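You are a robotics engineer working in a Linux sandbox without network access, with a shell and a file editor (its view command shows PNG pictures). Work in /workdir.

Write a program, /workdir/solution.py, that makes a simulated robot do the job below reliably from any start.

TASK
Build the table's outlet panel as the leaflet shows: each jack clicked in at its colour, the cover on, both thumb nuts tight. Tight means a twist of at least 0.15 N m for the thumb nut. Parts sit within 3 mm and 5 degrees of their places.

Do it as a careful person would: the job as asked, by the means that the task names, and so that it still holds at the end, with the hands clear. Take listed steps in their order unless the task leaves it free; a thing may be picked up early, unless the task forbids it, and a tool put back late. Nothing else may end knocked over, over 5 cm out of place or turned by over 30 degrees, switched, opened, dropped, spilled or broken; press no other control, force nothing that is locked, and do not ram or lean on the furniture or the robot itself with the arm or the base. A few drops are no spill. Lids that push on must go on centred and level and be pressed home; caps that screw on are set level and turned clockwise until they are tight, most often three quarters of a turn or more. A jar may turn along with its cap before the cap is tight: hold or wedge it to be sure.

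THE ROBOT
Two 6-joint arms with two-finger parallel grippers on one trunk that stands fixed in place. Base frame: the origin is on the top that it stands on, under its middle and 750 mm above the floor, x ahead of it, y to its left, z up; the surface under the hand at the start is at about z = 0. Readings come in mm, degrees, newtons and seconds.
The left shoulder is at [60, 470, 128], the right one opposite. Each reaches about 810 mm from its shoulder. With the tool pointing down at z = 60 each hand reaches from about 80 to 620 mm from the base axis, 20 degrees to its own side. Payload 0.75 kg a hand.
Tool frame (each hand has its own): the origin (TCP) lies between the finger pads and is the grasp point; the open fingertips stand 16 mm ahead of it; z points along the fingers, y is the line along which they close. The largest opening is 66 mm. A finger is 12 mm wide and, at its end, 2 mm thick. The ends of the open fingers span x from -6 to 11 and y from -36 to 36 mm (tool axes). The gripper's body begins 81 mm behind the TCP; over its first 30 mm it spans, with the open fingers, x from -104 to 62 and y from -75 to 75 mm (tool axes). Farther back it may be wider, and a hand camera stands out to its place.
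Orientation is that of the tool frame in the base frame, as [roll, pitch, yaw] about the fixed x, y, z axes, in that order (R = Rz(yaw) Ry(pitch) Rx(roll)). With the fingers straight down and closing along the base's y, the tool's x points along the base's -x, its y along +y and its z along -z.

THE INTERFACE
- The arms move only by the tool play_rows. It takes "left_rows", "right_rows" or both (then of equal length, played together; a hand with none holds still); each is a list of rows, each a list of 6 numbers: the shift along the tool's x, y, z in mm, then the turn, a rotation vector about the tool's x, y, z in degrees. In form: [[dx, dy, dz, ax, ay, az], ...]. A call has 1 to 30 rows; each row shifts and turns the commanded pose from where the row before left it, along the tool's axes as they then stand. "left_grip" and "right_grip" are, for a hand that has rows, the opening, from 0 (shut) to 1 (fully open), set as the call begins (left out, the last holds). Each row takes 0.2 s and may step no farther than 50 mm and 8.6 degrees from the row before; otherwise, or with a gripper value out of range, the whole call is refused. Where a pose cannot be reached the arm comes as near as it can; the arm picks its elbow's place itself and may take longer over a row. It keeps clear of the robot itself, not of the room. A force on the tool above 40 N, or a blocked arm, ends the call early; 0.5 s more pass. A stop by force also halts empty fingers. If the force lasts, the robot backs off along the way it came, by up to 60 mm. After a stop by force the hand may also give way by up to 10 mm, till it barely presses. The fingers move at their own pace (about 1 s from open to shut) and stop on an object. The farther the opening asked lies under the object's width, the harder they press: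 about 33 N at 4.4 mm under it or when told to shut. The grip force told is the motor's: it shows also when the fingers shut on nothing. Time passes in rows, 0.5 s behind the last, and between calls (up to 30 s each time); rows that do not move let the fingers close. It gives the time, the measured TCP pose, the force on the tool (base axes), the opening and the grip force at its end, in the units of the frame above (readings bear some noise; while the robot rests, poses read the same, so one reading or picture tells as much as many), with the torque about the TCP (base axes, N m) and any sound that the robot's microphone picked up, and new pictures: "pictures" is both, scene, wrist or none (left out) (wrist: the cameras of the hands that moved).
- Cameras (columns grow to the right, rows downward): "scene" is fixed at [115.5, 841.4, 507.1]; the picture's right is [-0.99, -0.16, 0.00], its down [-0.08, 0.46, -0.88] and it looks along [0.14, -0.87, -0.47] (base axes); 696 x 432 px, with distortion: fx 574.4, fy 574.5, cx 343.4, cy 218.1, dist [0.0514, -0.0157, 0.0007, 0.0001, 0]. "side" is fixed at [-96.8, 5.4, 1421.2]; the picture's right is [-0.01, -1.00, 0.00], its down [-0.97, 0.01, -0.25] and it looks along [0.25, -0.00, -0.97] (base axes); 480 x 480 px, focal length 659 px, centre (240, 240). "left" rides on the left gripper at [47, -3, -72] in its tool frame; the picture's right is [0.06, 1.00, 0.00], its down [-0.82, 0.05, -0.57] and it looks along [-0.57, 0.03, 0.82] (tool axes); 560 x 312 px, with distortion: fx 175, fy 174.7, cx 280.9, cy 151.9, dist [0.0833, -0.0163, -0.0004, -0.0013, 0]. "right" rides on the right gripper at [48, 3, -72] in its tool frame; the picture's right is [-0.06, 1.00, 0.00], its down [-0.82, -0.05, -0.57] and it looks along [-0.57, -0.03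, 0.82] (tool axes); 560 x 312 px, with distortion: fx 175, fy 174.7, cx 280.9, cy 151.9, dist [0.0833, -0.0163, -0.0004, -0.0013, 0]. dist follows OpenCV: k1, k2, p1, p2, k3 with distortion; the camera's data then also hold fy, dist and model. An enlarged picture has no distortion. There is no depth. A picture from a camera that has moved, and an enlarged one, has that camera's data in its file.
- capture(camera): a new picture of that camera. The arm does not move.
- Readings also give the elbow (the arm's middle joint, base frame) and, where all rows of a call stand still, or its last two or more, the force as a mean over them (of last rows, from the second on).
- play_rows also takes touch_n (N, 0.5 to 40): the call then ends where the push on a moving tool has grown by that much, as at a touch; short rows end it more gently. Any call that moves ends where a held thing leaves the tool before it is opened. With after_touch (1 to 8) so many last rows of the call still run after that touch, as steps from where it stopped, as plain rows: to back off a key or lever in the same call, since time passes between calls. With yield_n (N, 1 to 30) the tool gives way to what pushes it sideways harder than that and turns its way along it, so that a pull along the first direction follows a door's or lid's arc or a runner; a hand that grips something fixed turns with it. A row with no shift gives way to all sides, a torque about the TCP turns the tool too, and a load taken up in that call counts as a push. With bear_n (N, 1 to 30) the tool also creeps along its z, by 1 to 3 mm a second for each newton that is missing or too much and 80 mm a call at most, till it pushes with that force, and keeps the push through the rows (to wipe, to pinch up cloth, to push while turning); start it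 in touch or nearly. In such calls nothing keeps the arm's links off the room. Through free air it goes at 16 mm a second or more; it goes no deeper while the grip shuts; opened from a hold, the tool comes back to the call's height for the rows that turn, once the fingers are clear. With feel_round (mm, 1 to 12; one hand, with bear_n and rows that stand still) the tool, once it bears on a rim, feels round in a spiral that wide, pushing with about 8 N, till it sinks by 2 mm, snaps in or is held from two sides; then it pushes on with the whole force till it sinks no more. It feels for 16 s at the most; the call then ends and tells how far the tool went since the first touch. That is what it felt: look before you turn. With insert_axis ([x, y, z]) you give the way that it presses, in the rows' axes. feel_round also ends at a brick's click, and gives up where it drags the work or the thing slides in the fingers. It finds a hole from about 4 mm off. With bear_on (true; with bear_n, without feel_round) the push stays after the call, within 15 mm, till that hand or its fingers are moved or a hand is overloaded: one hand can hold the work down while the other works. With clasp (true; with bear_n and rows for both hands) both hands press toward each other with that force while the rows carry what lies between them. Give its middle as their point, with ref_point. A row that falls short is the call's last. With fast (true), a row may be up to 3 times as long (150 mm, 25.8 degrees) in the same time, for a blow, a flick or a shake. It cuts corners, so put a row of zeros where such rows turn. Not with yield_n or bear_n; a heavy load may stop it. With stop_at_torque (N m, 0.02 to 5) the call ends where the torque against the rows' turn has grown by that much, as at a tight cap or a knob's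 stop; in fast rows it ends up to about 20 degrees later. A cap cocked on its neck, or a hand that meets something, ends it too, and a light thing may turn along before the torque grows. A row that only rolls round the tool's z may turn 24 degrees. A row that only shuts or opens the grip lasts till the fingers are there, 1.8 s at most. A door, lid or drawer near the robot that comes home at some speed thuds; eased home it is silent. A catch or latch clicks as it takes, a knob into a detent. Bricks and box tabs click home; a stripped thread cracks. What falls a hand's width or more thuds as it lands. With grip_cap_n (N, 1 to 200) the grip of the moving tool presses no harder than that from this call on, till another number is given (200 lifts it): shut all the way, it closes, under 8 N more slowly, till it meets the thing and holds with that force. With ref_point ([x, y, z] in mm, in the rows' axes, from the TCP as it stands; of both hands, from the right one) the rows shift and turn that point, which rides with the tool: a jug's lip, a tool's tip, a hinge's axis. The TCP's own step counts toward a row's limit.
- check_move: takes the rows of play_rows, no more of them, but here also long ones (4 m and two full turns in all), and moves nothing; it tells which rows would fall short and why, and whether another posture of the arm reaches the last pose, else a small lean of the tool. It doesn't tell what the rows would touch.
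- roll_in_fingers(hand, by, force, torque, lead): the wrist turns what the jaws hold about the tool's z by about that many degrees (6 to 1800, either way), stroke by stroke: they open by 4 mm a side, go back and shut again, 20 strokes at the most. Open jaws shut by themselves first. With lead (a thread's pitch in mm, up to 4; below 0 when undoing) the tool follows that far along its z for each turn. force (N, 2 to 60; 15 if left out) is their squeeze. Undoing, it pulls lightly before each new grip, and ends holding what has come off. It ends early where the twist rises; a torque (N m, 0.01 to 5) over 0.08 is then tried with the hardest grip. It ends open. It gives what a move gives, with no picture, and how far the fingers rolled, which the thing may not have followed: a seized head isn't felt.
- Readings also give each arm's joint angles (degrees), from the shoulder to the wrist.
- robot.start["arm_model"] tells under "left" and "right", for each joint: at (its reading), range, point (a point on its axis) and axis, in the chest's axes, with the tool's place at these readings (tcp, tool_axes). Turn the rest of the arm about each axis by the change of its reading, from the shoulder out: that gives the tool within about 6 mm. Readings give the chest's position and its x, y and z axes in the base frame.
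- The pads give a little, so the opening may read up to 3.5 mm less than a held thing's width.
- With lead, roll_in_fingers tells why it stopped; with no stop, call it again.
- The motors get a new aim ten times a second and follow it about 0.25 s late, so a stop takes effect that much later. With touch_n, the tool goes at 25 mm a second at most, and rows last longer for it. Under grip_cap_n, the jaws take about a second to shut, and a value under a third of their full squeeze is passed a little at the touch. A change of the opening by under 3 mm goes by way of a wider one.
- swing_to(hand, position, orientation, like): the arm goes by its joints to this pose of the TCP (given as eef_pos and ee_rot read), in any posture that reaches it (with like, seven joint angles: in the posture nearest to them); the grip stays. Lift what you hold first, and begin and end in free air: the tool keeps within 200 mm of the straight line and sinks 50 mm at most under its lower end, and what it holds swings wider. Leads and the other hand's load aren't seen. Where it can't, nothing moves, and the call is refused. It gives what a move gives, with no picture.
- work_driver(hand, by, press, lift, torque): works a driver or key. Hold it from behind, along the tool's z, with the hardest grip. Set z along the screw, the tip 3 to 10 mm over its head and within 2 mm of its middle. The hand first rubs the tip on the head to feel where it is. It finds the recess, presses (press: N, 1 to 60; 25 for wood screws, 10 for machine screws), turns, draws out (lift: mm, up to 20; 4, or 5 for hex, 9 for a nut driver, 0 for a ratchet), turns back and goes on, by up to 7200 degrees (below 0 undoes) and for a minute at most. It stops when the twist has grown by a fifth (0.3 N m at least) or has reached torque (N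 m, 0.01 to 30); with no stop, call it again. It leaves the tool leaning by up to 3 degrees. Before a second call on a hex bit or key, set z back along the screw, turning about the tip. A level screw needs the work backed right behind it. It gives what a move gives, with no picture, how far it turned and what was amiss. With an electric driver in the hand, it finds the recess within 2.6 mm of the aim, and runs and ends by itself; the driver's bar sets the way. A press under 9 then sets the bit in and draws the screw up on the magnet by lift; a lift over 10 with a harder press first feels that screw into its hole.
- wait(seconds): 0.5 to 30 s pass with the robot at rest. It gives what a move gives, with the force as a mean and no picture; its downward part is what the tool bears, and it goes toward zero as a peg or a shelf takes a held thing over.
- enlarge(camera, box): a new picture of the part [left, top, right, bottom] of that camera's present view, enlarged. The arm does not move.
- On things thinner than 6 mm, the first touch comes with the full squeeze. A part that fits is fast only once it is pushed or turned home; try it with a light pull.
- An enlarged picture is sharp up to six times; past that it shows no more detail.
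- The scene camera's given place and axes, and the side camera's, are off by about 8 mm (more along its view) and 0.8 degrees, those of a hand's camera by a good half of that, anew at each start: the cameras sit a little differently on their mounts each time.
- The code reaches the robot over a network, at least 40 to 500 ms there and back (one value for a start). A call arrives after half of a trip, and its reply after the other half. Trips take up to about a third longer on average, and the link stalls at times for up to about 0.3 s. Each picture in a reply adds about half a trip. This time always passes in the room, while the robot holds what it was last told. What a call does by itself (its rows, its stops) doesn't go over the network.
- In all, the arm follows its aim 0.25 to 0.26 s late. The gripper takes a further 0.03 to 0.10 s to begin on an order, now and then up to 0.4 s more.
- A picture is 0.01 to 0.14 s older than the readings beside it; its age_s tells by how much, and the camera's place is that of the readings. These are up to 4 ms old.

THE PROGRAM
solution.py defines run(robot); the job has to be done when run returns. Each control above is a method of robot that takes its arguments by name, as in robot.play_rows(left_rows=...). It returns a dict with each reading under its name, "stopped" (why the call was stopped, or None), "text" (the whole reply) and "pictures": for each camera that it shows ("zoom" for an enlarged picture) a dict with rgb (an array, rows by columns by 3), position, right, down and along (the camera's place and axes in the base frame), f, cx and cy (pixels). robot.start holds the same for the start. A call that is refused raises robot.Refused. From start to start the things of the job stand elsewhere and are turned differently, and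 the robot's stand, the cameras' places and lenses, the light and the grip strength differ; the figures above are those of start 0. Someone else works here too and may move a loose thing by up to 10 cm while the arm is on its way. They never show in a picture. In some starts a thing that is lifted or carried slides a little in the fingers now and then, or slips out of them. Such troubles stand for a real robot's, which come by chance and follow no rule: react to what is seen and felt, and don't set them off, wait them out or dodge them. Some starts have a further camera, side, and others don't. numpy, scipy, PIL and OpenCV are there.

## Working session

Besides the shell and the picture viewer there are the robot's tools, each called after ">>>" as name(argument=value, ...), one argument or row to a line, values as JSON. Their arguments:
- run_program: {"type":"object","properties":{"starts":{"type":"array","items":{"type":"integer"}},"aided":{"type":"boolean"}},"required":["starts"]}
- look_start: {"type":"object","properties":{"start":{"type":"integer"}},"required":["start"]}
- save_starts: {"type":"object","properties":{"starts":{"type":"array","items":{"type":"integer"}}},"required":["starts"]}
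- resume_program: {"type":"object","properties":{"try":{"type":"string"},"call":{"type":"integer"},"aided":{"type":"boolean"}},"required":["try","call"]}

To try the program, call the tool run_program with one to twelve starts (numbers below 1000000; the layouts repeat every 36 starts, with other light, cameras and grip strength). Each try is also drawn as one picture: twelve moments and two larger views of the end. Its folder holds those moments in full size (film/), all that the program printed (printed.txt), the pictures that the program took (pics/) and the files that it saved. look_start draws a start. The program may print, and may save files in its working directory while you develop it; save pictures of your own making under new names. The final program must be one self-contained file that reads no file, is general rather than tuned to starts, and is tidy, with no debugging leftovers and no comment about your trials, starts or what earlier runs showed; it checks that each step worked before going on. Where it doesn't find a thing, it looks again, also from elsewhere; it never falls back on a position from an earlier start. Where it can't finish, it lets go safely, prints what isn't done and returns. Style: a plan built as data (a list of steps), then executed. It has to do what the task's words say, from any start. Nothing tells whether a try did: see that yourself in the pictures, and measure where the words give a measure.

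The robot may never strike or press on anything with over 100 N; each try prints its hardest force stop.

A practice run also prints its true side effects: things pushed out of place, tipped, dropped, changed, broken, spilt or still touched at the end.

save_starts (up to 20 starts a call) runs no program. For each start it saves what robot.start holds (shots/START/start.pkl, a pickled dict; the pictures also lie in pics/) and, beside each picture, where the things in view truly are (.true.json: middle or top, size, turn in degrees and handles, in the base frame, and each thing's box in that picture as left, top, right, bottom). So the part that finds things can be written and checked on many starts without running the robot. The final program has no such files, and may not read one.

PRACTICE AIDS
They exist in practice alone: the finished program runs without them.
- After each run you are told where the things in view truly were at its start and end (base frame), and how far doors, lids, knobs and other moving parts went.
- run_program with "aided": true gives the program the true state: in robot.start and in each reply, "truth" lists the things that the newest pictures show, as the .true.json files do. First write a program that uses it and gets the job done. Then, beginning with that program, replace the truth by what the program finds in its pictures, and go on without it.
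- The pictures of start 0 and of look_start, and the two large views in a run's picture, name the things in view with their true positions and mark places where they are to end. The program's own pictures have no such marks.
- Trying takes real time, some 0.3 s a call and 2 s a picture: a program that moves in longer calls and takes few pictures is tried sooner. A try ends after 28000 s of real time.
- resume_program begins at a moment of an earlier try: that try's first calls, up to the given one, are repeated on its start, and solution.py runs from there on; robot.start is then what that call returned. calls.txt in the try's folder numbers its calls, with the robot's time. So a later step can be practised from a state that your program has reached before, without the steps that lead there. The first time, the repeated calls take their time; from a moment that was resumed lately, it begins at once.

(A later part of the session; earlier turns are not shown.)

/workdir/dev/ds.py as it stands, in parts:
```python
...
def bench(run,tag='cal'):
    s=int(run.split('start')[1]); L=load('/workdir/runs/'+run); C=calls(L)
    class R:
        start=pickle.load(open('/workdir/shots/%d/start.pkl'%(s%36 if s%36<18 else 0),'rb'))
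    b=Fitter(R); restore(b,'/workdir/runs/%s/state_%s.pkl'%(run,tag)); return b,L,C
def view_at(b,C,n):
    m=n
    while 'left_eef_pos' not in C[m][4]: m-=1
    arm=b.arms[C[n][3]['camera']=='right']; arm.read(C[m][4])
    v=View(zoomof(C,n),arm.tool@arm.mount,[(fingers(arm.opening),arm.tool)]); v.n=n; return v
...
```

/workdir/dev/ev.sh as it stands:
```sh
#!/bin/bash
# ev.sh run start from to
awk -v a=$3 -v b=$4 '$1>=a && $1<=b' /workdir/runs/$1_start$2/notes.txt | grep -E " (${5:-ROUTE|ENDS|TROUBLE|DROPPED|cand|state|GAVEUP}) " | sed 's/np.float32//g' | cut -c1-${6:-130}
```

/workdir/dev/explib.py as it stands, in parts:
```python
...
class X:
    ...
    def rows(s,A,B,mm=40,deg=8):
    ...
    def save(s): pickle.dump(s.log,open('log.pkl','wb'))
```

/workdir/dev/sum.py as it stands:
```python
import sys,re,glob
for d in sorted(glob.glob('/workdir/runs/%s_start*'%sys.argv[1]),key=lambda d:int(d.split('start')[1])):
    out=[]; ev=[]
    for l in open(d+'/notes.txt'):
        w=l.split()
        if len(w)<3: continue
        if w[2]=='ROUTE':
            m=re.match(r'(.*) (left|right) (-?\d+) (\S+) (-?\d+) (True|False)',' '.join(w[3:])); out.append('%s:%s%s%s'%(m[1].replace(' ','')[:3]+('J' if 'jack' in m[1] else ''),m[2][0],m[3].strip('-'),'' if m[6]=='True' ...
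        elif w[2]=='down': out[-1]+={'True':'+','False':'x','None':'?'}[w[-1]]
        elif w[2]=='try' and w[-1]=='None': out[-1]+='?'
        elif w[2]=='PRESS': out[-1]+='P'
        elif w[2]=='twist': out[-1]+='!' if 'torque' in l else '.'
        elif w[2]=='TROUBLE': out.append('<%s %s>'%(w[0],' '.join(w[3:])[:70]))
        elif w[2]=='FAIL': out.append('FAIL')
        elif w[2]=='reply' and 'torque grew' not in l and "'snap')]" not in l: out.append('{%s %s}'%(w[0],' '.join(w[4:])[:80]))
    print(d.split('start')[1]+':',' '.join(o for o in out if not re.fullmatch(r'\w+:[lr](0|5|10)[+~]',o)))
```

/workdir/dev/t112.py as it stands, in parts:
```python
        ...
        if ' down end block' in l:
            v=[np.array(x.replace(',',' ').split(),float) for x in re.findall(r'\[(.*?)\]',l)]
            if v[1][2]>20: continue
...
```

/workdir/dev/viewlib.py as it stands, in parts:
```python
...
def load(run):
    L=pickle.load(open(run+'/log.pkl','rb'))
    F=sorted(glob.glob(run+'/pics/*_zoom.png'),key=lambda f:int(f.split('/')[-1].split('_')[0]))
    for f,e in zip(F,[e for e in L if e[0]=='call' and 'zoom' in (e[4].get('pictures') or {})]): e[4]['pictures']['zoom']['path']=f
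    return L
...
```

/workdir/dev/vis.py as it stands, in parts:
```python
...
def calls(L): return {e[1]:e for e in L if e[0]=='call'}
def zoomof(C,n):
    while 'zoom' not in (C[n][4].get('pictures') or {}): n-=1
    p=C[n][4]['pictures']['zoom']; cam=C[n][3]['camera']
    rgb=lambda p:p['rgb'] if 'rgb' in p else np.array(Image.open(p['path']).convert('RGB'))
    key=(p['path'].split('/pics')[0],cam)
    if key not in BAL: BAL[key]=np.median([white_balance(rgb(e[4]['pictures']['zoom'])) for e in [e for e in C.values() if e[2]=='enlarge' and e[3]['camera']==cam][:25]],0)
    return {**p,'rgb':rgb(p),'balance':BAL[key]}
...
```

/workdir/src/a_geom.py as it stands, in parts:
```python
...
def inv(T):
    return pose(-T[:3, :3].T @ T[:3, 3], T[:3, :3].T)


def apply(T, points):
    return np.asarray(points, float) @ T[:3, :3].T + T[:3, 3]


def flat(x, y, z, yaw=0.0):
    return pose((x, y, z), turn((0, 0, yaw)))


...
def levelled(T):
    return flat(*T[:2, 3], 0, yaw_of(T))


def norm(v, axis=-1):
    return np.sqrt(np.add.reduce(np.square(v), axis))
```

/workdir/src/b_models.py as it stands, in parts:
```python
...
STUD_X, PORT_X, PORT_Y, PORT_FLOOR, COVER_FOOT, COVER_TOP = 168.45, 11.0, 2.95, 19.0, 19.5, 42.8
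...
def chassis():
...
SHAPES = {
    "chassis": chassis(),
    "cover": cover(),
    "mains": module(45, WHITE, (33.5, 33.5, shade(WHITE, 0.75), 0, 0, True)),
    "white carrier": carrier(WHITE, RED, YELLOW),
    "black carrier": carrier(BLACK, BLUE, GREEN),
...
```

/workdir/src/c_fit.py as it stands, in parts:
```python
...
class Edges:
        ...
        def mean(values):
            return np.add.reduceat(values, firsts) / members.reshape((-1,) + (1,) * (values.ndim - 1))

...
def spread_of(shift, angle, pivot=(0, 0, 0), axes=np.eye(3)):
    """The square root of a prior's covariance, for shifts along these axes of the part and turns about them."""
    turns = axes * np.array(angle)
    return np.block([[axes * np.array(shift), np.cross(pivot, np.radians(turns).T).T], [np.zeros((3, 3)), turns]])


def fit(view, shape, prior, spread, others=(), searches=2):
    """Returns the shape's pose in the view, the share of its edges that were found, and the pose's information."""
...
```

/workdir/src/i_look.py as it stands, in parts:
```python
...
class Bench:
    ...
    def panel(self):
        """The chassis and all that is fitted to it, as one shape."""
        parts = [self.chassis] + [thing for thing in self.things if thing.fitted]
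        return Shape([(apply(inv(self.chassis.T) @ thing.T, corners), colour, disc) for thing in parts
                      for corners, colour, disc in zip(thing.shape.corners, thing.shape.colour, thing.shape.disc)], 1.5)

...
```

View /tmp/a.png

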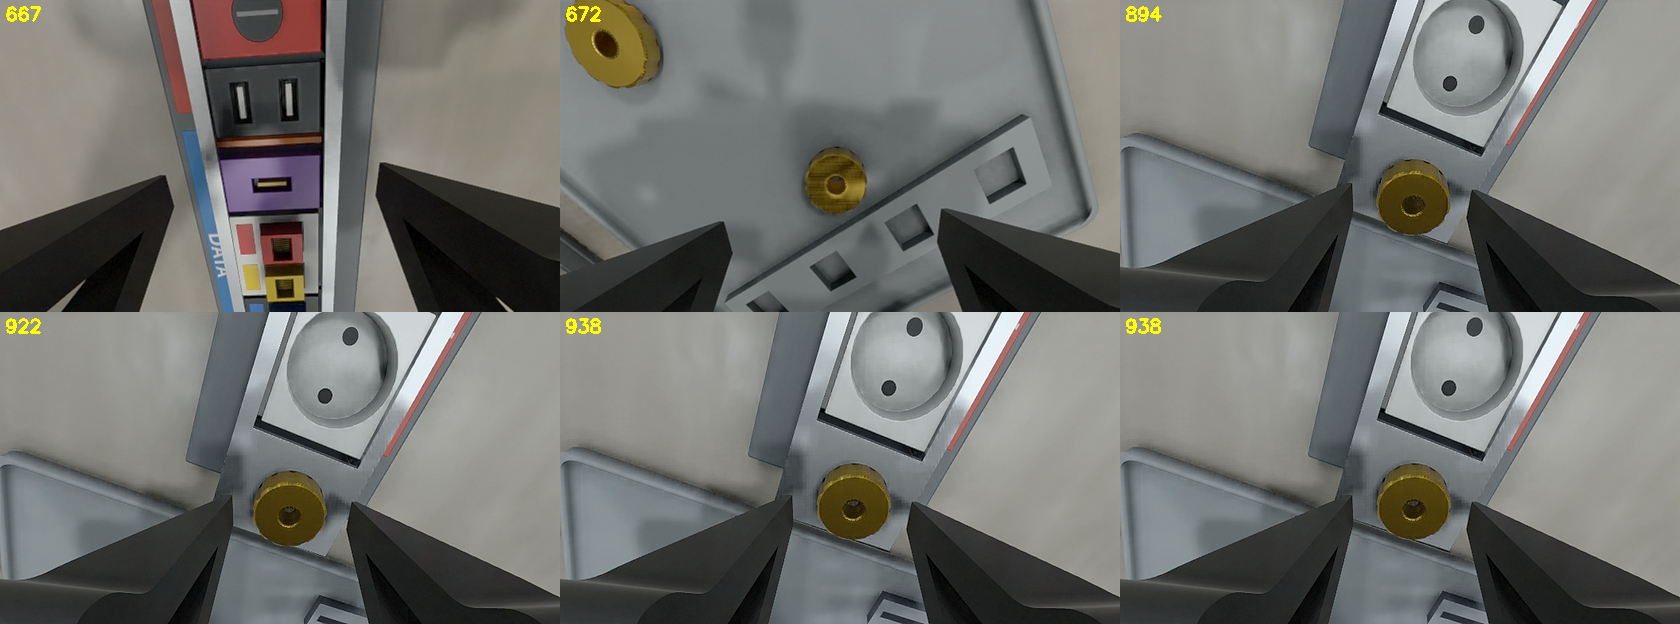

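```bash
cd /workdir; sed -n '/^def cover/,/^$/p' src/b_models.py;  sed -n '/^def block/,/^$/p;/^def module/,/^$/p' src/b_models.py; for r in 020 021 027 030 031; do for d in runs/${r}_start*; do grep -E 'down cover.*True|SEATED cover' $d/notes.txt | sed -E 's/^[0-9]+ [0-9]+ (down cover \[[^]]*\]|SEATED cover)//; s/ +/ /g; s/True//' | tr '\n' ' ' | sed "s|^|${d#runs/} |; s/$/\n/"; done; done; for s in 53 37 41; do dev/ev.sh 031 $s 0 1600 'down cover' 150 | sed -E 's/ [0-9]+ down cover//; s/ +/ /g'; done
```

```text
def cover():
    solids, top = [], COVER_TOP - COVER_FOOT
    for s in (-1, 1):
        solids += [box(374.4, 5.85, top - 3, top, ALUMINIUM, 0, s * 22.575),
                   box(374.4, 3.85, 0, top - 3, ALUMINIUM, 0, s * 23.575),
                   box(38.8, 39.3, top - 3, top, ALUMINIUM, s * 167.8),
                   box(3.3, 43.3, 0, top - 3, ALUMINIUM, s * 185.55),
                   patch(8.1, 8.1, top, shade(ALUMINIUM, 0.3), s * STUD_X, disc=True)]
    return Shape(solids, 2.0)

def block(size_x, size_y, height, colour):
    """A box with a chamfered foot."""
    return [box(size_x - 2, size_y - 2, 0, 1, shade(colour, 0.6), top=(size_x, size_y, 0, 0)),
            box(size_x, size_y, 1, height, colour)]

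def module(width, colour, *marks):
    return Shape(block(width, 42, SHOULDER, colour) + [box(width, 37.2, SHOULDER, MODULE_TOP, colour)]
                 + [patch(sx, sy, MODULE_TOP + 0.01 * k, *rest) for k, (sx, sy, *rest) in enumerate(marks)])

020_start0  [ 0.5 0.1 1.8 -0.1 -0.2 0.2] [3.6, 2.9, 9.2]   [ 0. -0.1 1.1 0.2 -0.1 0.1] 
020_start1  [-0.3 0.5 0.8 0.4 0.5 -0.2] [8.0, 7.3, 10.1]   [ 0. -0.1 1.2 0.2 -0. 0. ] 
020_start2  [-0.2 0.4 1.3 0.3 0.3 0.2] [4.9, 6.2, 10.0]   [ 0. -0.3 0.9 0.2 -0.2 0. ] 
020_start3  [ 0.6 0.3 0.3 -0. -0.4 0.1] [2.3, 2.2, 7.2]   [-0. 0.1 1.1 0. 0.1 -0.4] 
020_start4  [ 0.8 -0.5 0.6 0.2 0.1 0.1] [0.1, 0.0, 10.5]   [ 0. -1. 1.4 0. -0.1 0. ] 
020_start5  [-0.4 -0.5 2.2 -0.3 -0.2 -0.3] [5.1, 5.9, 11.7]   [ 1.5 -0.4 2.3 0.2 -0. 0.1] 
021_start7  [-1. 0.8 1.3 0.1 0.1 0.1] [1.3, 0.7, 11.0]   [-0. 0.7 1. 0.3 0. -0. ] 
021_start8  [ 0.3 -0.8 2.2 -0.2 -0.2 0.1] [-1.8, -3.8, 6.0]   [-0.1 -0.4 2.7 -0.1 0.5 0.2] 
027_start10  [-0.4 1. 2.7 0.7 0.1 0.1] [6.7, 8.6, 12.9]   [-0. 0.5 0.8 0.1 0.1 -0. ] 
027_start12  [-0.6 -0.1 -0.4 -0.4 -0.1 -0.1] [1.6, 3.3, 4.6]   [-0. 0.5 0.5 0.2 0.2 0. ] 
027_start16  [ 1.1 -0.4 1.6 -0.1 -0.2 0. ] [1.7, -0.2, 8.9]   [-0. -0.5 0.6 -0.3 0.1 -0. ] 
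027_start17  [-0.6 0.3 1.3 0.2 0.5 0.1] [0.0, 1.0, 6.9]   [-0. 0. 1. 0.1 0.2 0.1] 
027_start6  [ 0.1 0.3 1.1 -0.1 0.5 0.3] [7.4, 8.6, 12.1]   [ 0.1 -0.3 -2.3 -0.1 -0.7 0.2] 
027_start9  [-0.2 0.3 0.7 0.1 0.2 0.2] [0.6, 1.9, 11.1]   [ 0. 0.2 -0.4 0. -0.2 -0.2] 
030_start18  [-0.3 0.9 3.6 0. 0.3 -0. ] [5.0, 7.2, 13.9]   [-0. -0. 0.3 0.1 0. 0.1] 
030_start19  [ 0.7 0.3 0.3 -0. -0. 0. ] [-0.5, -0.1, 10.3]   [ 0. 0.1 -0.1 -0. -0.1 0.1] 
030_start20  [0.2 0.3 0.7 0.1 0.2 0.1] [2.6, 2.7, 8.8]   [ 0. -0.1 0.7 -0. -0.1 0.1] 
030_start21  [ 1.7 -0.3 1.5 0.1 -0.3 0.2] [5.9, 5.7, 10.0]   [ 0. -0.3 1.3 -0.1 -0.2 -0. ] 
030_start22  [-0.4 0.8 1.3 -0.3 0.1 -0.1] [3.8, 3.7, 10.5]   [-0. 0.6 0.9 0.2 0.2 -0. ] 
030_start23  [ 0.1 0.5 0.3 0. -0.1 -0.2] [6.0, 8.5, 12.6]   [-0. 0. 0.7 0. 0. -0.1] 
030_start45  [ 1. -0.7 0.3 -0.4 -0.1 0.2] [2.4, 2.8, 10.9]   [-0. -0.5 -0.1 -0. 0.1 0.1] 
030_start47  [-0.8 0.3 -0.4 0.1 0. -0.2] [2.6, 3.3, 7.7]   [ 0. 0.1 -0.7 0.1 -0.2 -0.3] 
031_start37  [-1.9 -0.5 0.9 -0.1 0.3 0.1] [4.0, 3.2, 9.3]   [-0. -0.2 0.8 0.2 0.1 -0. ] 
031_start41  [-0.2 1. 1.8 -0.1 0.2 -0.1] [0.2, 1.2, 11.4]   [-0. 0.2 0.4 0.2 0.1 -0.3] 
031_start42  [-1.6 0.2 2.8 0.3 0.4 0.2] [8.0, 6.2, 14.5]   [ 0.1 0.3 -0.6 0.1 -0.3 0.2] 
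031_start44  [ 0.9 -0.8 1.2 0.1 -0.3 -0. ] [-1.9, -1.3, 9.4]   [-0. -0.5 -1.2 0.1 0.1 -0.2] 
031_start46  [-1.4 0.8 2.7 0.2 0.1 0.4] [4.8, 6.7, 12.0]   [-0. 0.7 1.9 0.1 0.2 0.2] 
031_start48  [ 0.3 -0.4 0.7 0.1 0.3 -0.1] [6.5, 7.5, 11.9]   [ 0. -0.4 -0.4 -0. -0.1 -0.3] 
031_start49  [ 0.3 -0.1 0.4 0.3 0.2 -0. ] [2.2, 0.2, 13.6]   [-0. 0. 0.4 0.1 0.1 0. ] 
031_start50  [-0.3 -0.4 0.6 0. -0.2 -0.2] [2.6, 4.1, 11.0]   [ 0. 0. -0.3 0.1 -0. -0.2] 
031_start53  [-1.4 -0.2 1.8 -0.2 -0.4 0.1] [1.4, 0.4, 9.0]   [-0.1 -0.1 0.7 -0. 0.4 0.1] 
031_start55  [-0.8 0. 0.8 0.2 0.2 -0. ] [1.0, -1.5, 9.3]   [ 0. -0.9 -0.4 -0.1 -0.1 -0. ] 
031_start58  [-0.3 -0.1 0.5 -0. -0.1 0. ] [1.9, 2.2, 10.5]   [-0. -0.1 -1.4 -0. 0.1 0. ] 
031_start81  [ 0.2 -0.2 0.7 0.2 0.1 -0.2] [5.6, 5.4, 12.8]   [-0. -0.5 1. -0.1 0.2 -0.3] 
839 [0. 0.] [-0.5 0.2 10.5 0.3 0.5 0.3] [-6.6, -8.0, 3.6] False
856 [0.6 0. ] [-1.3 1. 17. 0.8 0.7 -0. ] [5.4, 6.3, 14.9] False
870 [0.4 0. ] [-0.1 0.3 18.6 0.1 0.4 0.2] [2.7, 2.6, 9.8] False
883 [ 0.8 -0.2] [-1.4 0.7 17. 0.3 0.9 -0.1] [1.7, 0.3, 14.2] False
893 [-0.6 -0.4] [-1.8 0.3 18.4 0.3 0.5 0.1] [0.8, 1.8, 7.5] False
905 [1. 0.] [ 0.3 1.4 20.3 0.3 0.4 0.4] [4.8, 6.0, 12.3] False
924 [-0.4 -0.6] [-2. 0.5 15.9 0.3 0.7 -0. ] [3.9, 3.1, 14.2] False
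939 [1. 0.] [-0.8 0.7 17.3 0.3 0.7 -0. ] [2.8, 1.8, 15.4] False
993 [0. 0.4] [-0.1 1.4 17.2 0.5 0.4 0.1] [5.8, 6.8, 15.3] False
1010 [-0.2 0.4] [-0.6 1.5 16.8 0.5 0.3 -0.2] [3.3, 3.7, 16.4] False
1020 [0.6 0.4] [ 0.4 0.3 18.4 0.5 0.1 0.4] [-8.2, -10.2, -0.7] False
1028 [-0.8 0.4] [-1.1 1.8 19.2 0.1 0.4 0.3] [1.4, 2.1, 4.8] False
1041 [-0.8 0.2] [-1.4 0.9 16.1 0.4 0.2 -0.1] [5.8, 6.7, 14.1] False
1052 [1. 0.6] [-0.2 1.2 16.9 0.4 0.5 -0. ] [3.4, 3.2, 14.2] False
1075 [-0.4 0. ] [-1.9 1.3 15.8 0.5 0.5 -0. ] [-0.3, -1.2, 12.1] False
1129 [-0.2 0. ] [ 1.3 -0.8 19.9 -0.3 -0.3 0.3] [2.8, 3.7, 9.1] False
1147 [-0.2 0. ] [ 1.7 -0.5 5.8 -0.3 -0.5 0.2] [0.3, 1.6, 12.4] False
1169 [-0.4 0. ] [ 1.2 -0.5 16.2 -0.6 -0.7 -0. ] [0.7, 2.1, 11.4] False
1181 [-0.8 0. ] [-1.4 -0.2 1.8 -0.2 -0.4 0.1] [1.4, 0.4, 9.0] True
1060 [0. 0.] [-0.1 2.5 19.5 0.6 0.4 -0.1] [-7.2, -7.8, 2.4] False
1078 [0. 0.] [-1.2 1.1 20. 0.3 0.4 -0. ] [9.1, 9.3, 10.6] False
1090 [0.4 0. ] [-1. 0.5 20.3 0.5 0.4 0.3] [8.7, 8.8, 10.5] False
1100 [0.6 0. ] [ 0.9 0.9 21.3 0.4 0.8 -0.2] [-11.7, -12.6, 6.4] False
1112 [-0.6 -0.2] [-2.6 0.9 19.6 0.1 0.5 0.2] [7.2, 6.1, 11.3] False
1122 [-0.2 -0.4] [-1.9 -0.5 0.9 -0.1 0.3 0.1] [4.0, 3.2, 9.3] True
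728 [0. 0.] [-1. -0.1 18.5 0.2 0.2 -0.1] [1.7, 2.4, 9.9] False
746 [0.4 0. ] [-0.5 0.3 18.2 0.2 0.1 -0.1] [1.8, 2.7, 5.4] False
769 [0.6 0. ] [-0. -0.3 11.8 0.1 0.2 -0.1] [6.3, 6.2, 9.3] False
788 [1. 0.] [-0.1 0.5 12. 0.2 0.5 -0. ] [0.3, 0.4, 7.5] False
807 [1. 0.] [-0. -0.3 12. 0.2 0.5 0. ] [-1.4, -2.5, 7.2] False
823 [-1.2 0. ] [-0.2 1. 1.8 -0.1 0.2 -0.1] [0.2, 1.2, 11.4] True
```

```bash
cd /workdir; python3 dev/sum.py 020 | grep -o '^[0-9]*:\|nut:[^ ]*' | tr '\n' ' '; python3 dev/sum.py 021 | grep -o '^[0-9]*:\|nut:[^ ]*' | tr '\n' ' '; echo; grep -m1 -n 'ROUTE nut left' runs/031_start46/notes.txt runs/031_start48/notes.txt| cut -c1-100; grep ' stud ' runs/031_start46/notes.txt runs/031_start48/notes.txt; cd dev; cat > t114.py <<'E'
from vis import *
ims=[]
for run,ns in (('031_start46',(866,894)),('031_start48',(1119,1200))):
    L=load('/workdir/runs/'+run); C=calls(L)
    st=[int(l.split()[0]) for l in open('/workdir/runs/'+run+'/notes.txt') if ' stud ' in l and 'TROU' not in l][-1]
    rg=[int(l.split()[0]) for l in open('/workdir/runs/'+run+'/notes.txt') if ' regrip ' in l][-1]
    for n in (st-2,rg):
        while 'zoom' not in (C[n][4].get('pictures') or {}): n-=1
        ims.append(cv2.resize((255*(zoomof(C,n)['rgb'][:312,130:450]/255.)**.7).astype(np.uint8),None,fx=2,fy=2,interpolation=cv2.INTER_CUBIC))
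Image.fromarray(np.vstack([np.hstack(ims[:2]),np.hstack(ims[2:])])).save('/tmp/a.png')
E
python3 t114.py
```

```text
0: nut:r0+.+.+.......!! nut:l0+.......!! 1: nut:r0+.......!! nut:l0+.......!! 2: nut:r0+. nut:r0 nut:r0 nut:r0 nut:r0 nut:r0 nut:r0 3: nut:r0+.......!! nut:l0+.......!! 4: nut:r0+.......!! nut:l0+.......!! 5: nut:r0+.......!! nut:l0+.......!! 6: 7: nut:r0+.......!! nut:l0+.+.??? nut:l0+.+.+.+.+.+.+.+. nut:l0+.+.+.+.+.+.+.+. nut:l0 nut:l0+.......!! 8: nut:r0+.......!! nut:l0+.......!! 9: 10: 11: 12: 13: 14: 
runs/031_start46/notes.txt:478:837 1217 ROUTE nut left 0 24.1 8 True [374.9 149.8] lean 0 0 
runs/031_start48/notes.txt:598:1088 1649 ROUTE nut left 0 24.1 8 True [405.2 107.7] lean 0 0 
runs/031_start46/notes.txt:691 939 stud 0.89 [-0.2 -0.1  0. ]
runs/031_start46/notes.txt:865 1256 stud 0.74 [-0.1 -0.6  0. ]
runs/031_start48/notes.txt:911 1302 stud 0.72 [ 0.4  0.1 -0. ]
runs/031_start48/notes.txt:1112 1688 stud 0.83 [ 0.1 -0.8  0. ]
runs/031_start48/notes.txt:1134 1734 TROUBLE the nut missed its stud and may sit crooked in the fingers
runs/031_start48/notes.txt:1179 1810 stud 0.77 [-0.2 -0.9  0. ]
```

View /tmp/a.png

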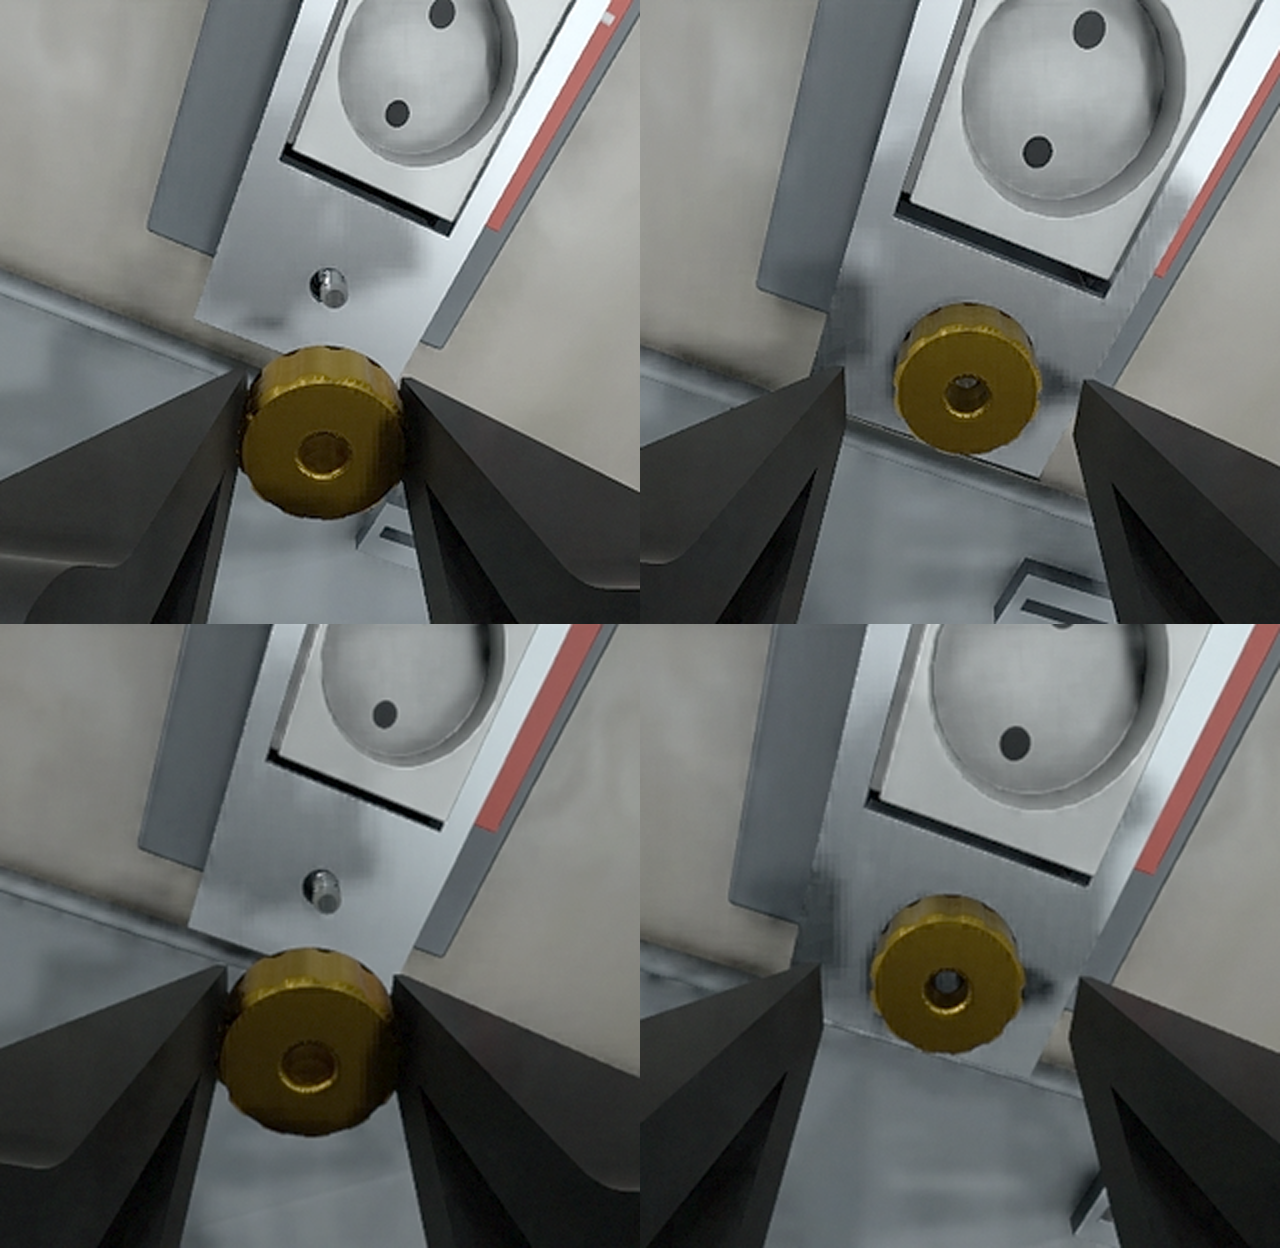

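```bash
cd /workdir/dev; cat > t115.py <<'E'
from ds import *
import sys
for run in sys.argv[1:]:
    b,L,C=bench(run,15); out=[]
    cover=next(t for t in b.things if t.name=='cover'); on=inv(b.chassis.T)@cover.T; cover.fitted=False; rest=b.panel()
    for n in [int(l.split()[0]) for l in open('/workdir/runs/'+run+'/notes.txt') if l.split()[2]=='stud']:
        e=[e for e in L if e[0]=='fit' and e[1]==n and e[2] is None][0]; T=e[5][0]
        far,near=view_at(b,C,n-2),view_at(b,C,n)
        arm=b.arms[C[n][3]['camera']=='right']; x=np.sign(apply(inv(T),far.camera[:3,3])[0])*140
        nut=[e for e in L if e[0]=='fit' and e[1]==n and e[2]=='nut'][0][5][0]; r=[]
        for v in (far,near):
            oth=[(SHAPES['nut'],v.camera@inv(near.camera)@nut)]
            A,fa,_=fit(v,rest,T,spread_of((1,1,2),(.3,.05,.2),(x,0,30)),oth+[(cover.shape,T@on)],2)
            B,fb,_=fit(v,cover.shape,A@flat(0,0,COVER_FOOT+2),spread_of((1,1,2.5),(.3,.05,.2),(x,0,20)),oth+[(rest,A)],2)
            r.append('%4.1f (%.2f %.2f)'%(apply(inv(A)@B,(x,0,0))[2]-COVER_FOOT,fa,fb))
        out.append('%+d %s %s'%(x,*r))
    print(run,' | '.join(out))
E
(python3 t115.py 031_start{46,48,37,41,42,44,50,53,58} & python3 t115.py 031_start81 030_start{18,19,20,21,23,45,47}; wait)
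```

```text
031_start46 +140  0.2 (0.81 0.99) -0.9 (0.80 0.98) | -140  3.2 (0.88 0.92)  3.5 (0.94 0.88)
031_start48 +140  0.0 (0.70 0.98)  0.6 (0.73 0.96) | -140  0.7 (0.85 0.94)  0.8 (0.79 0.84) | -140  0.7 (0.81 0.92)  0.9 (0.84 0.83)
031_start37 +140 -0.3 (0.79 0.98) -0.5 (0.90 0.99) | -140  0.9 (0.82 1.00)  1.0 (0.92 0.93)
031_start41 +140  0.0 (0.84 0.98) -0.0 (0.84 0.97) | -140  0.6 (0.90 0.93)  0.7 (0.88 0.89)
031_start42 +140  0.7 (0.71 0.97) -0.9 (0.80 0.97) | -140  0.3 (0.66 0.86)  0.5 (0.85 0.89)
031_start44 +140 -0.4 (0.76 0.99) -0.6 (0.86 0.99) | -140  1.0 (0.83 0.98)  0.9 (0.94 0.92)
031_start50 +140 -0.3 (0.84 0.99) -0.2 (0.88 0.98) | -140  0.7 (0.82 0.93)  0.9 (0.96 0.85)
031_start81 +140  0.0 (0.63 0.98)  0.8 (0.65 0.97) | -140  0.7 (0.82 0.83)  0.7 (0.81 0.84)
030_start18 +140 -0.5 (0.88 0.99) -0.5 (0.84 0.98) | -140  0.7 (0.82 0.94)  0.8 (0.83 0.88)
030_start19 +140 -0.2 (0.81 0.98) -0.1 (0.83 0.99) | -140  0.3 (0.88 0.93)  0.8 (0.97 0.87)
030_start20 +140  0.5 (0.76 0.99)  0.4 (0.73 0.95) | +140  0.6 (0.73 0.99)  0.2 (0.76 0.96) | -140  0.9 (0.92 0.99)  0.9 (0.82 0.96)
030_start21 +140 -0.4 (0.87 1.00) -0.4 (0.86 0.99) | -140  0.7 (0.80 0.97)  0.8 (0.93 0.87)
030_start23 +140 -0.1 (0.79 0.99)  0.0 (0.75 0.98) | -140  1.0 (0.83 0.93)  1.3 (0.79 0.83)
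030_start45 +140  0.8 (0.81 0.99)  0.6 (0.78 0.97) | -140  1.1 (0.79 0.89)  1.2 (0.91 0.87)
030_start47 +140  0.7 (0.78 0.98)  0.1 (0.82 0.98) | +140  0.6 (0.78 0.97)  0.4 (0.74 0.98) | -140  0.8 (0.82 0.96)  0.8 (0.81 0.93)Traceback (most recent call last):
  File "/workdir/dev/t115.py", line 6, in <module>
    for n in [int(l.split()[0]) for l in open('/workdir/runs/'+run+'/notes.txt') if l.split()[2]=='stud']:
                                                                                    ~~~~~~~~~^^^
IndexError: list index out of range
```

```bash
cd /workdir; for s in 55 50; do echo == $s; dev/ev.sh 031 $s 560 1000 'down end|ROUTE end|wide|SEATED end' 150 | sed -E 's/ [0-9]+ (down end block|  wide)//; s/ +/ /g; s/\[-?[0-9.]+, -?[0-9.]+, /F/; s/\[ /[/g' | head -34; done
```

```text
== 55
566 787 ROUTE end block right -20 41.8 27 False [170. 0.] lean 0 0 
580 0.95 0.95 [0.6 -0.1 -0.2 -0. 0.4 -0. ]
584 812 ROUTE end block right 0 41.8 2 True [382.9 -294.7] lean 0 0 
598 0.89 0.85 [0.5 0.1 -0.3 0. 0.2 -0.1]
602 [0. 0.] [-0.2 -0.6 27.6 0. 0.1 -0.2] F3.9] True
605 [0. 0.] [-0.7 0.8 9.4 0.2 0.1 -0. ] F19.7] False
610 [0.2 0. ] [-0.9 0.7 9.5 0.1 0.1 0.2] F19.3] False
615 [-1.6 0.4] [-0.8 1. 9.6 0.1 0.3 -0.2] F19.7] False
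620 [0.4 0.4] [-1.2 0.8 9.4 0.2 0.4 0.2] F18.5] False
625 [-2. 0.6] [-1.2 1.4 9. 0.2 0.1 -0. ] F20.9] False
630 [-1.8 0.4] [-0.7 1.2 9.8 0.2 0.5 -0.2] F20.1] False
637 0.87 0.88 [0.7 0.1 -0.2 0.1 -0.3 -0.2]
641 [0.2 1.2] [0.1 0.9 28.3 0.2 0.1 0.2] F5.2] True
644 [0.2 1.2] [-0.1 0.9 9.1 0. -0.1 0.2] F16.6] False
649 [0.2 1.4] [0. 1.2 9.2 -0.1 0. 0.1] F17.8] False
652 [0.4 0.6] [0.8 1.1 9.1 0.3 -0.1 0.3] F19.1] False
657 [-0.2 1.8] [-1. 1.2 9.4 -0.1 0.1 0.2] F21.3] False
662 [-0.2 0. ] [-0.5 1. 9.4 0.2 0.1 0.3] F17.8] False
667 [-0.4 1.8] [-0.3 1.1 9.4 0. -0. 0. ] F20.6] False
674 0.89 0.89 [0.7 -0. 0.1 0.1 -0.5 -0.2]
680 [-0.2 0. ] [-0.1 -0.3 28.1 0.2 0.1 0.1] F4.2] True
683 [-0.2 0. ] [-1. 1. 9.4 0.4 -0. 0.6] F18.3] False
688 [-0.6 2. ] [-0.8 1. 9.5 -0.2 -0.1 -0.2] F20.8] False
693 [-0.4 0. ] [0.1 0.6 8.7 0.4 0.2 0.1] F18.5] False
698 [-0.2 1.8] [-0.7 1.3 9.2 0.3 0.1 0. ] F19.5] False
703 [-1.4 0.2] [-0.4 1.2 9.2 0.3 -0.1 -0.2] F19.0] False
708 [0. 1.8] [-0.5 1.1 9. 0.2 0. -0. ] F18.5] False
715 0.90 0.89 [0.7 -0. 0.6 0. -0.2 -0.2]
719 [-1. 0.] [-1.2 1.4 33.3 0.6 0.2 0.3] F17.9] False
728 0.92 0.91 [0.7 -0.1 0.7 0.1 -0.7 -0.2]
736 995 ROUTE end block right 0 41.8 -1 True [383.1 -295.8] lean 0 0 
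750 0.91 0.93 [0.2 -0. -0.4 0.1 0.3 -0.2]
756 [0. -0.2] [-1.1 0.8 33.3 0.4 0.4 -0.2] F16.9] False
761 0.91 0.91 [0.1 -0.1 -0.1 0. 0.2 -0.1]
== 50
561 1.00 1.00 [0.1 0. -0.6 0. -0.3 -0.1]
580 0.99 0.98 [0.8 -0.3 -1.5 -0.1 0.5 0.1]
592 882 ROUTE end block right 0 41.8 2 True [352.2 -242.7] lean 0 0 
613 0.90 0.91 [0.1 -0.2 0.1 -0. 0.3 0.1]
617 [0. 0.] [0.7 -0.1 27.7 -0. -0. -0.3] F4.3] True
620 [0. 0.] [-0.4 0. 9.5 0.1 0.2 0.3] F17.9] False
625 [0.4 0. ] [-0.1 0.3 8.7 -0.1 -0.1 0.1] F15.2] False
630 [-1. 0.] [-0.7 0.7 9.3 0.1 -0. -0. ] F20.6] False
635 [0.6 0.2] [-0.8 0.7 9.4 0.2 0.3 0.1] F16.6] False
640 [-1.4 0. ] [-0.4 0.8 8.7 0.2 -0.1 -0.2] F16.9] False
645 [0.6 0.6] [-1. 1.2 9.4 -0. 0.3 0. ] F19.5] False
652 0.94 0.93 [0.3 -0.2 0.3 0. -0. 0.1]
655 [-1.6 0.4] [-1.5 1.3 43.6 0.3 0.4 0.1] F20.3] False
660 0.92 0.91 [0.9 -0.2 0.6 0. -1.5 0. ]
666 [-1.6 0.2] [-0.7 0.6 32.9 0.1 0.1 0.2] F16.5] False
673 0.92 0.90 [0.9 -0.2 0.6 0. -1.5 0.1]
677 [0.6 0.6] [0.9 0.1 27.8 -0.3 -0.1 0. ] F5.0] True
680 [0.6 0.6] [0. 0.9 8.7 0.3 0.2 -0.1] F14.9] False
685 [-1.6 0.4] [-0.3 1.2 9.6 0. -0.1 0.3] F20.2] False
690 [0.8 0.8] [-0.1 1.1 9.7 0.5 0.2 0.1] F14.2] False
693 [0.8 0.6] [1. 1. 9.3 0.1 0.2 0.2] F19.4] False
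696 [0.8 0.2] [0.9 1. 9.1 -0. -0.3 -0.1] F16.6] False
701 [0. 1.6] [-0.6 1.2 9.6 -0. 0.2 0.2] F20.7] False
710 0.94 0.93 [0.6 -0.1 0.6 0.1 -0.9 -0.1]
718 1061 ROUTE end block right 0 41.8 2 True [352.7 -242.3] lean 0 0 
732 0.90 0.95 [0.1 -0.2 -0.2 0.1 0.2 -0.2]
736 [0. 0.] [-0.1 -0.2 28.7 -0.4 -0.2 0.1] F5.0] True
739 [0. 0.] [-0.5 -0. 9.2 -0.2 0.1 0.1] F17.5] False
742 [0.4 0. ] [0.2 0.3 9.1 0.1 0.2 -0. ] F18.2] False
745 [0.6 -0.2] [-0.4 -0.1 9. 0.2 0.2 0.4] F15.6] False
750 [-1.2 0.2] [-0.2 0.7 8.7 0. 0.2 0. ] F18.3] False
755 [0.8 0.4] [0.2 -0.2 8.8 0.1 0. -0.2] F16.7] False
760 [-1.2 -0.2] [-0.3 0.7 8.7 0.2 0.1 -0.2] F17.2] False
767 0.94 0.94 [-0.1 -0. 0.2 -0. 0.3 -0. ]
```

```bash
cd /workdir/dev; cat > t116.py <<'E'
from vis import *
import re,glob,pickle,sys
what=sys.argv[1]; rows=[]
for d in sorted(glob.glob('/workdir/runs/03[%s]_start*'%sys.argv[2])):
    L=pickle.load(open(d+'/log.pkl','rb')); F={}
    for e in L:
        if e[0]=='fit' and e[2] and re.match(what,e[2]): F[e[1]]=e[5][0]
    for l in open(d+'/notes.txt'):
        w=l.split()
        if len(w)<3: continue
        v=lambda:[np.array(x.replace(',',' ').split(),float) for x in re.findall(r'\[(.*?)\]',l)]
        if w[2]=='ROUTE': hand='left' if ' left ' in l else 'right'
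        if w[2]=='miss': m=v()[0]; mn=int(w[0])
        if w[2]=='down' and re.match(what,' '.join(w[3:])):
            nd,r,f=v(); T=F[mn]; out=T[:2,3]-(60,470 if hand=='left' else -470); out/=norm(out); B=np.array([out,[-out[1],out[0]]])@levelled(T)[:2,:2]
            rows.append((m[2],*(B@m[:2]),*(B@r[:2]),r[2],w[-1]=='True',hand=='left',np.dot(f[:2],out),f[2],m[5]))
R=np.array(rows); np.save('/tmp/R.npy',R)
for nm,S in (('high',R[R[:,0]>40]),('low',R[R[:,0]<=40])):
  for h in (0,1):
    for ok in (1,0):
        s=S[(S[:,6]==ok)&(S[:,7]==h)]
        if len(s): print(nm,'rl'[h],ok,len(s),'before',s[:,1:3].mean(0),s[:,1:3].std(0),'after',s[:,3:5].mean(0),'drift',(s[:,3:5]-s[:,1:3]).mean(0),(s[:,3:5]-s[:,1:3]).std(0),'F',s[:,8:10].mean(0))
  for c,n in ((1,'radial'),(2,'tang')):
    if len(S): print(' ',n,[('%.1f'%a,'%d/%d'%(S[k,6].sum(),k.sum())) for a,b in zip([-9,-.9,-.6,-.3,0,.3,.6,.9],[-.9,-.6,-.3,0,.3,.6,.9,9]) for k in [(S[:,c]>=a)&(S[:,c]<b)]])
E
python3 t116.py 'end block' 01; echo; python3 t116.py cover 01; echo; python3 t116.py 'mains|fuse|charger|video|blank|.* carrier' 01; echo; python3 t116.py '.* jack' 01
```

```text
high r 1 57 before [ 0.09 -0.02] [0.46 0.49] after [-0.07  0.33] drift [-0.16  0.35] [0.72 0.78] F [1.7  4.51]
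high r 0 24 before [ 0.11 -0.04] [0.45 0.55] after [1.4  0.12] drift [1.28 0.16] [1.12 0.65] F [ 2.32 15.65]
high l 1 26 before [-0.06 -0.02] [0.42 0.44] after [0.26 0.08] drift [0.32 0.1 ] [0.79 0.68] F [1.43 4.02]
high l 0 8 before [-0.01  0.02] [0.39 0.56] after [2.05 0.14] drift [2.06 0.13] [1.27 0.57] F [ 2.84 14.38]
  radial [('-9.0', '2/2'), ('-0.9', '4/6'), ('-0.6', '13/16'), ('-0.3', '17/26'), ('0.0', '21/30'), ('0.3', '18/22'), ('0.6', '7/11'), ('0.9', '1/2')]
  tang [('-9.0', '3/6'), ('-0.9', '7/10'), ('-0.6', '11/16'), ('-0.3', '21/25'), ('0.0', '22/29'), ('0.3', '9/15'), ('0.6', '8/12'), ('0.9', '2/2')]
low r 1 23 before [0.24 0.19] [0.47 0.48] after [ 0.05 -0.  ] drift [-0.19 -0.2 ] [0.58 0.69] F [ 1.15 10.46]
low r 0 161 before [-0.    0.21] [0.5  0.69] after [0.94 0.03] drift [ 0.95 -0.18] [0.76 0.87] F [-0.2  16.65]
low l 1 17 before [-0.09 -0.31] [0.51 0.26] after [0.15 0.01] drift [0.24 0.32] [0.81 0.37] F [3.13 9.43]
low l 0 71 before [-0.1  -0.13] [0.45 0.63] after [ 0.99 -0.1 ] drift [1.09 0.03] [0.73 0.84] F [ 1.88 13.95]
  radial [('-9.0', '1/12'), ('-0.9', '1/16'), ('-0.6', '9/48'), ('-0.3', '9/68'), ('0.0', '6/51'), ('0.3', '8/50'), ('0.6', '3/20'), ('0.9', '3/7')]
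  tang [('-9.0', '0/27'), ('-0.9', '1/14'), ('-0.6', '12/32'), ('-0.3', '7/43'), ('0.0', '15/57'), ('0.3', '3/39'), ('0.6', '1/31'), ('0.9', '1/29')]

low r 1 20 before [-0.08  0.03] [0.36 0.31] after [0.45 0.1 ] drift [0.52 0.07] [0.89 0.6 ] F [ 4.67 10.97]
low r 0 37 before [ 0.04 -0.02] [0.41 0.5 ] after [ 0.99 -0.09] drift [ 0.95 -0.06] [0.81 0.8 ] F [ 2.29 10.28]
  radial [('-9.0', '0/0'), ('-0.9', '1/4'), ('-0.6', '5/9'), ('-0.3', '8/20'), ('0.0', '2/9'), ('0.3', '3/11'), ('0.6', '1/3'), ('0.9', '0/1')]
  tang [('-9.0', '0/1'), ('-0.9', '0/4'), ('-0.6', '4/11'), ('-0.3', '5/10'), ('0.0', '7/18'), ('0.3', '3/7'), ('0.6', '1/5'), ('0.9', '0/1')]

low r 1 99 before [-0.03 -0.03] [0.36 0.43] after [ 0.1  -0.03] drift [0.13 0.  ] [0.56 0.55] F [ 3.12 10.35]
low r 0 15 before [0.12 0.02] [0.52 0.33] after [ 0.56 -0.07] drift [ 0.44 -0.09] [1.06 0.84] F [ 2.76 13.83]
low l 1 61 before [-0.08  0.01] [0.43 0.42] after [0.24 0.11] drift [0.32 0.1 ] [0.61 0.5 ] F [3.85 9.19]
low l 0 10 before [-0.13  0.29] [0.23 0.36] after [1.01 0.7 ] drift [1.14 0.42] [0.96 0.77] F [ 4.89 11.87]
  radial [('-9.0', '3/4'), ('-0.9', '8/9'), ('-0.6', '38/42'), ('-0.3', '31/36'), ('0.0', '51/60'), ('0.3', '24/25'), ('0.6', '4/7'), ('0.9', '1/2')]
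  tang [('-9.0', '2/2'), ('-0.9', '15/16'), ('-0.6', '26/29'), ('-0.3', '39/44'), ('0.0', '38/43'), ('0.3', '29/38'), ('0.6', '11/13'), ('0.9', '0/0')]

low r 1 80 before [-0.06  0.05] [0.42 0.41] after [ 0.05 -0.07] drift [ 0.11 -0.12] [0.64 0.61] F [1.84 7.58]
low r 0 3 before [-0.05  0.22] [0.27 0.5 ] after [1.69 0.71] drift [1.74 0.49] [0.35 0.47] F [ 7.5  14.07]
  radial [('-9.0', '1/1'), ('-0.9', '3/3'), ('-0.6', '21/22'), ('-0.3', '21/21'), ('0.0', '18/20'), ('0.3', '8/8'), ('0.6', '8/8'), ('0.9', '0/0')]
  tang [('-9.0', '0/0'), ('-0.9', '2/2'), ('-0.6', '15/15'), ('-0.3', '22/23'), ('0.0', '22/23'), ('0.3', '12/12'), ('0.6', '5/5'), ('0.9', '2/3')]
```

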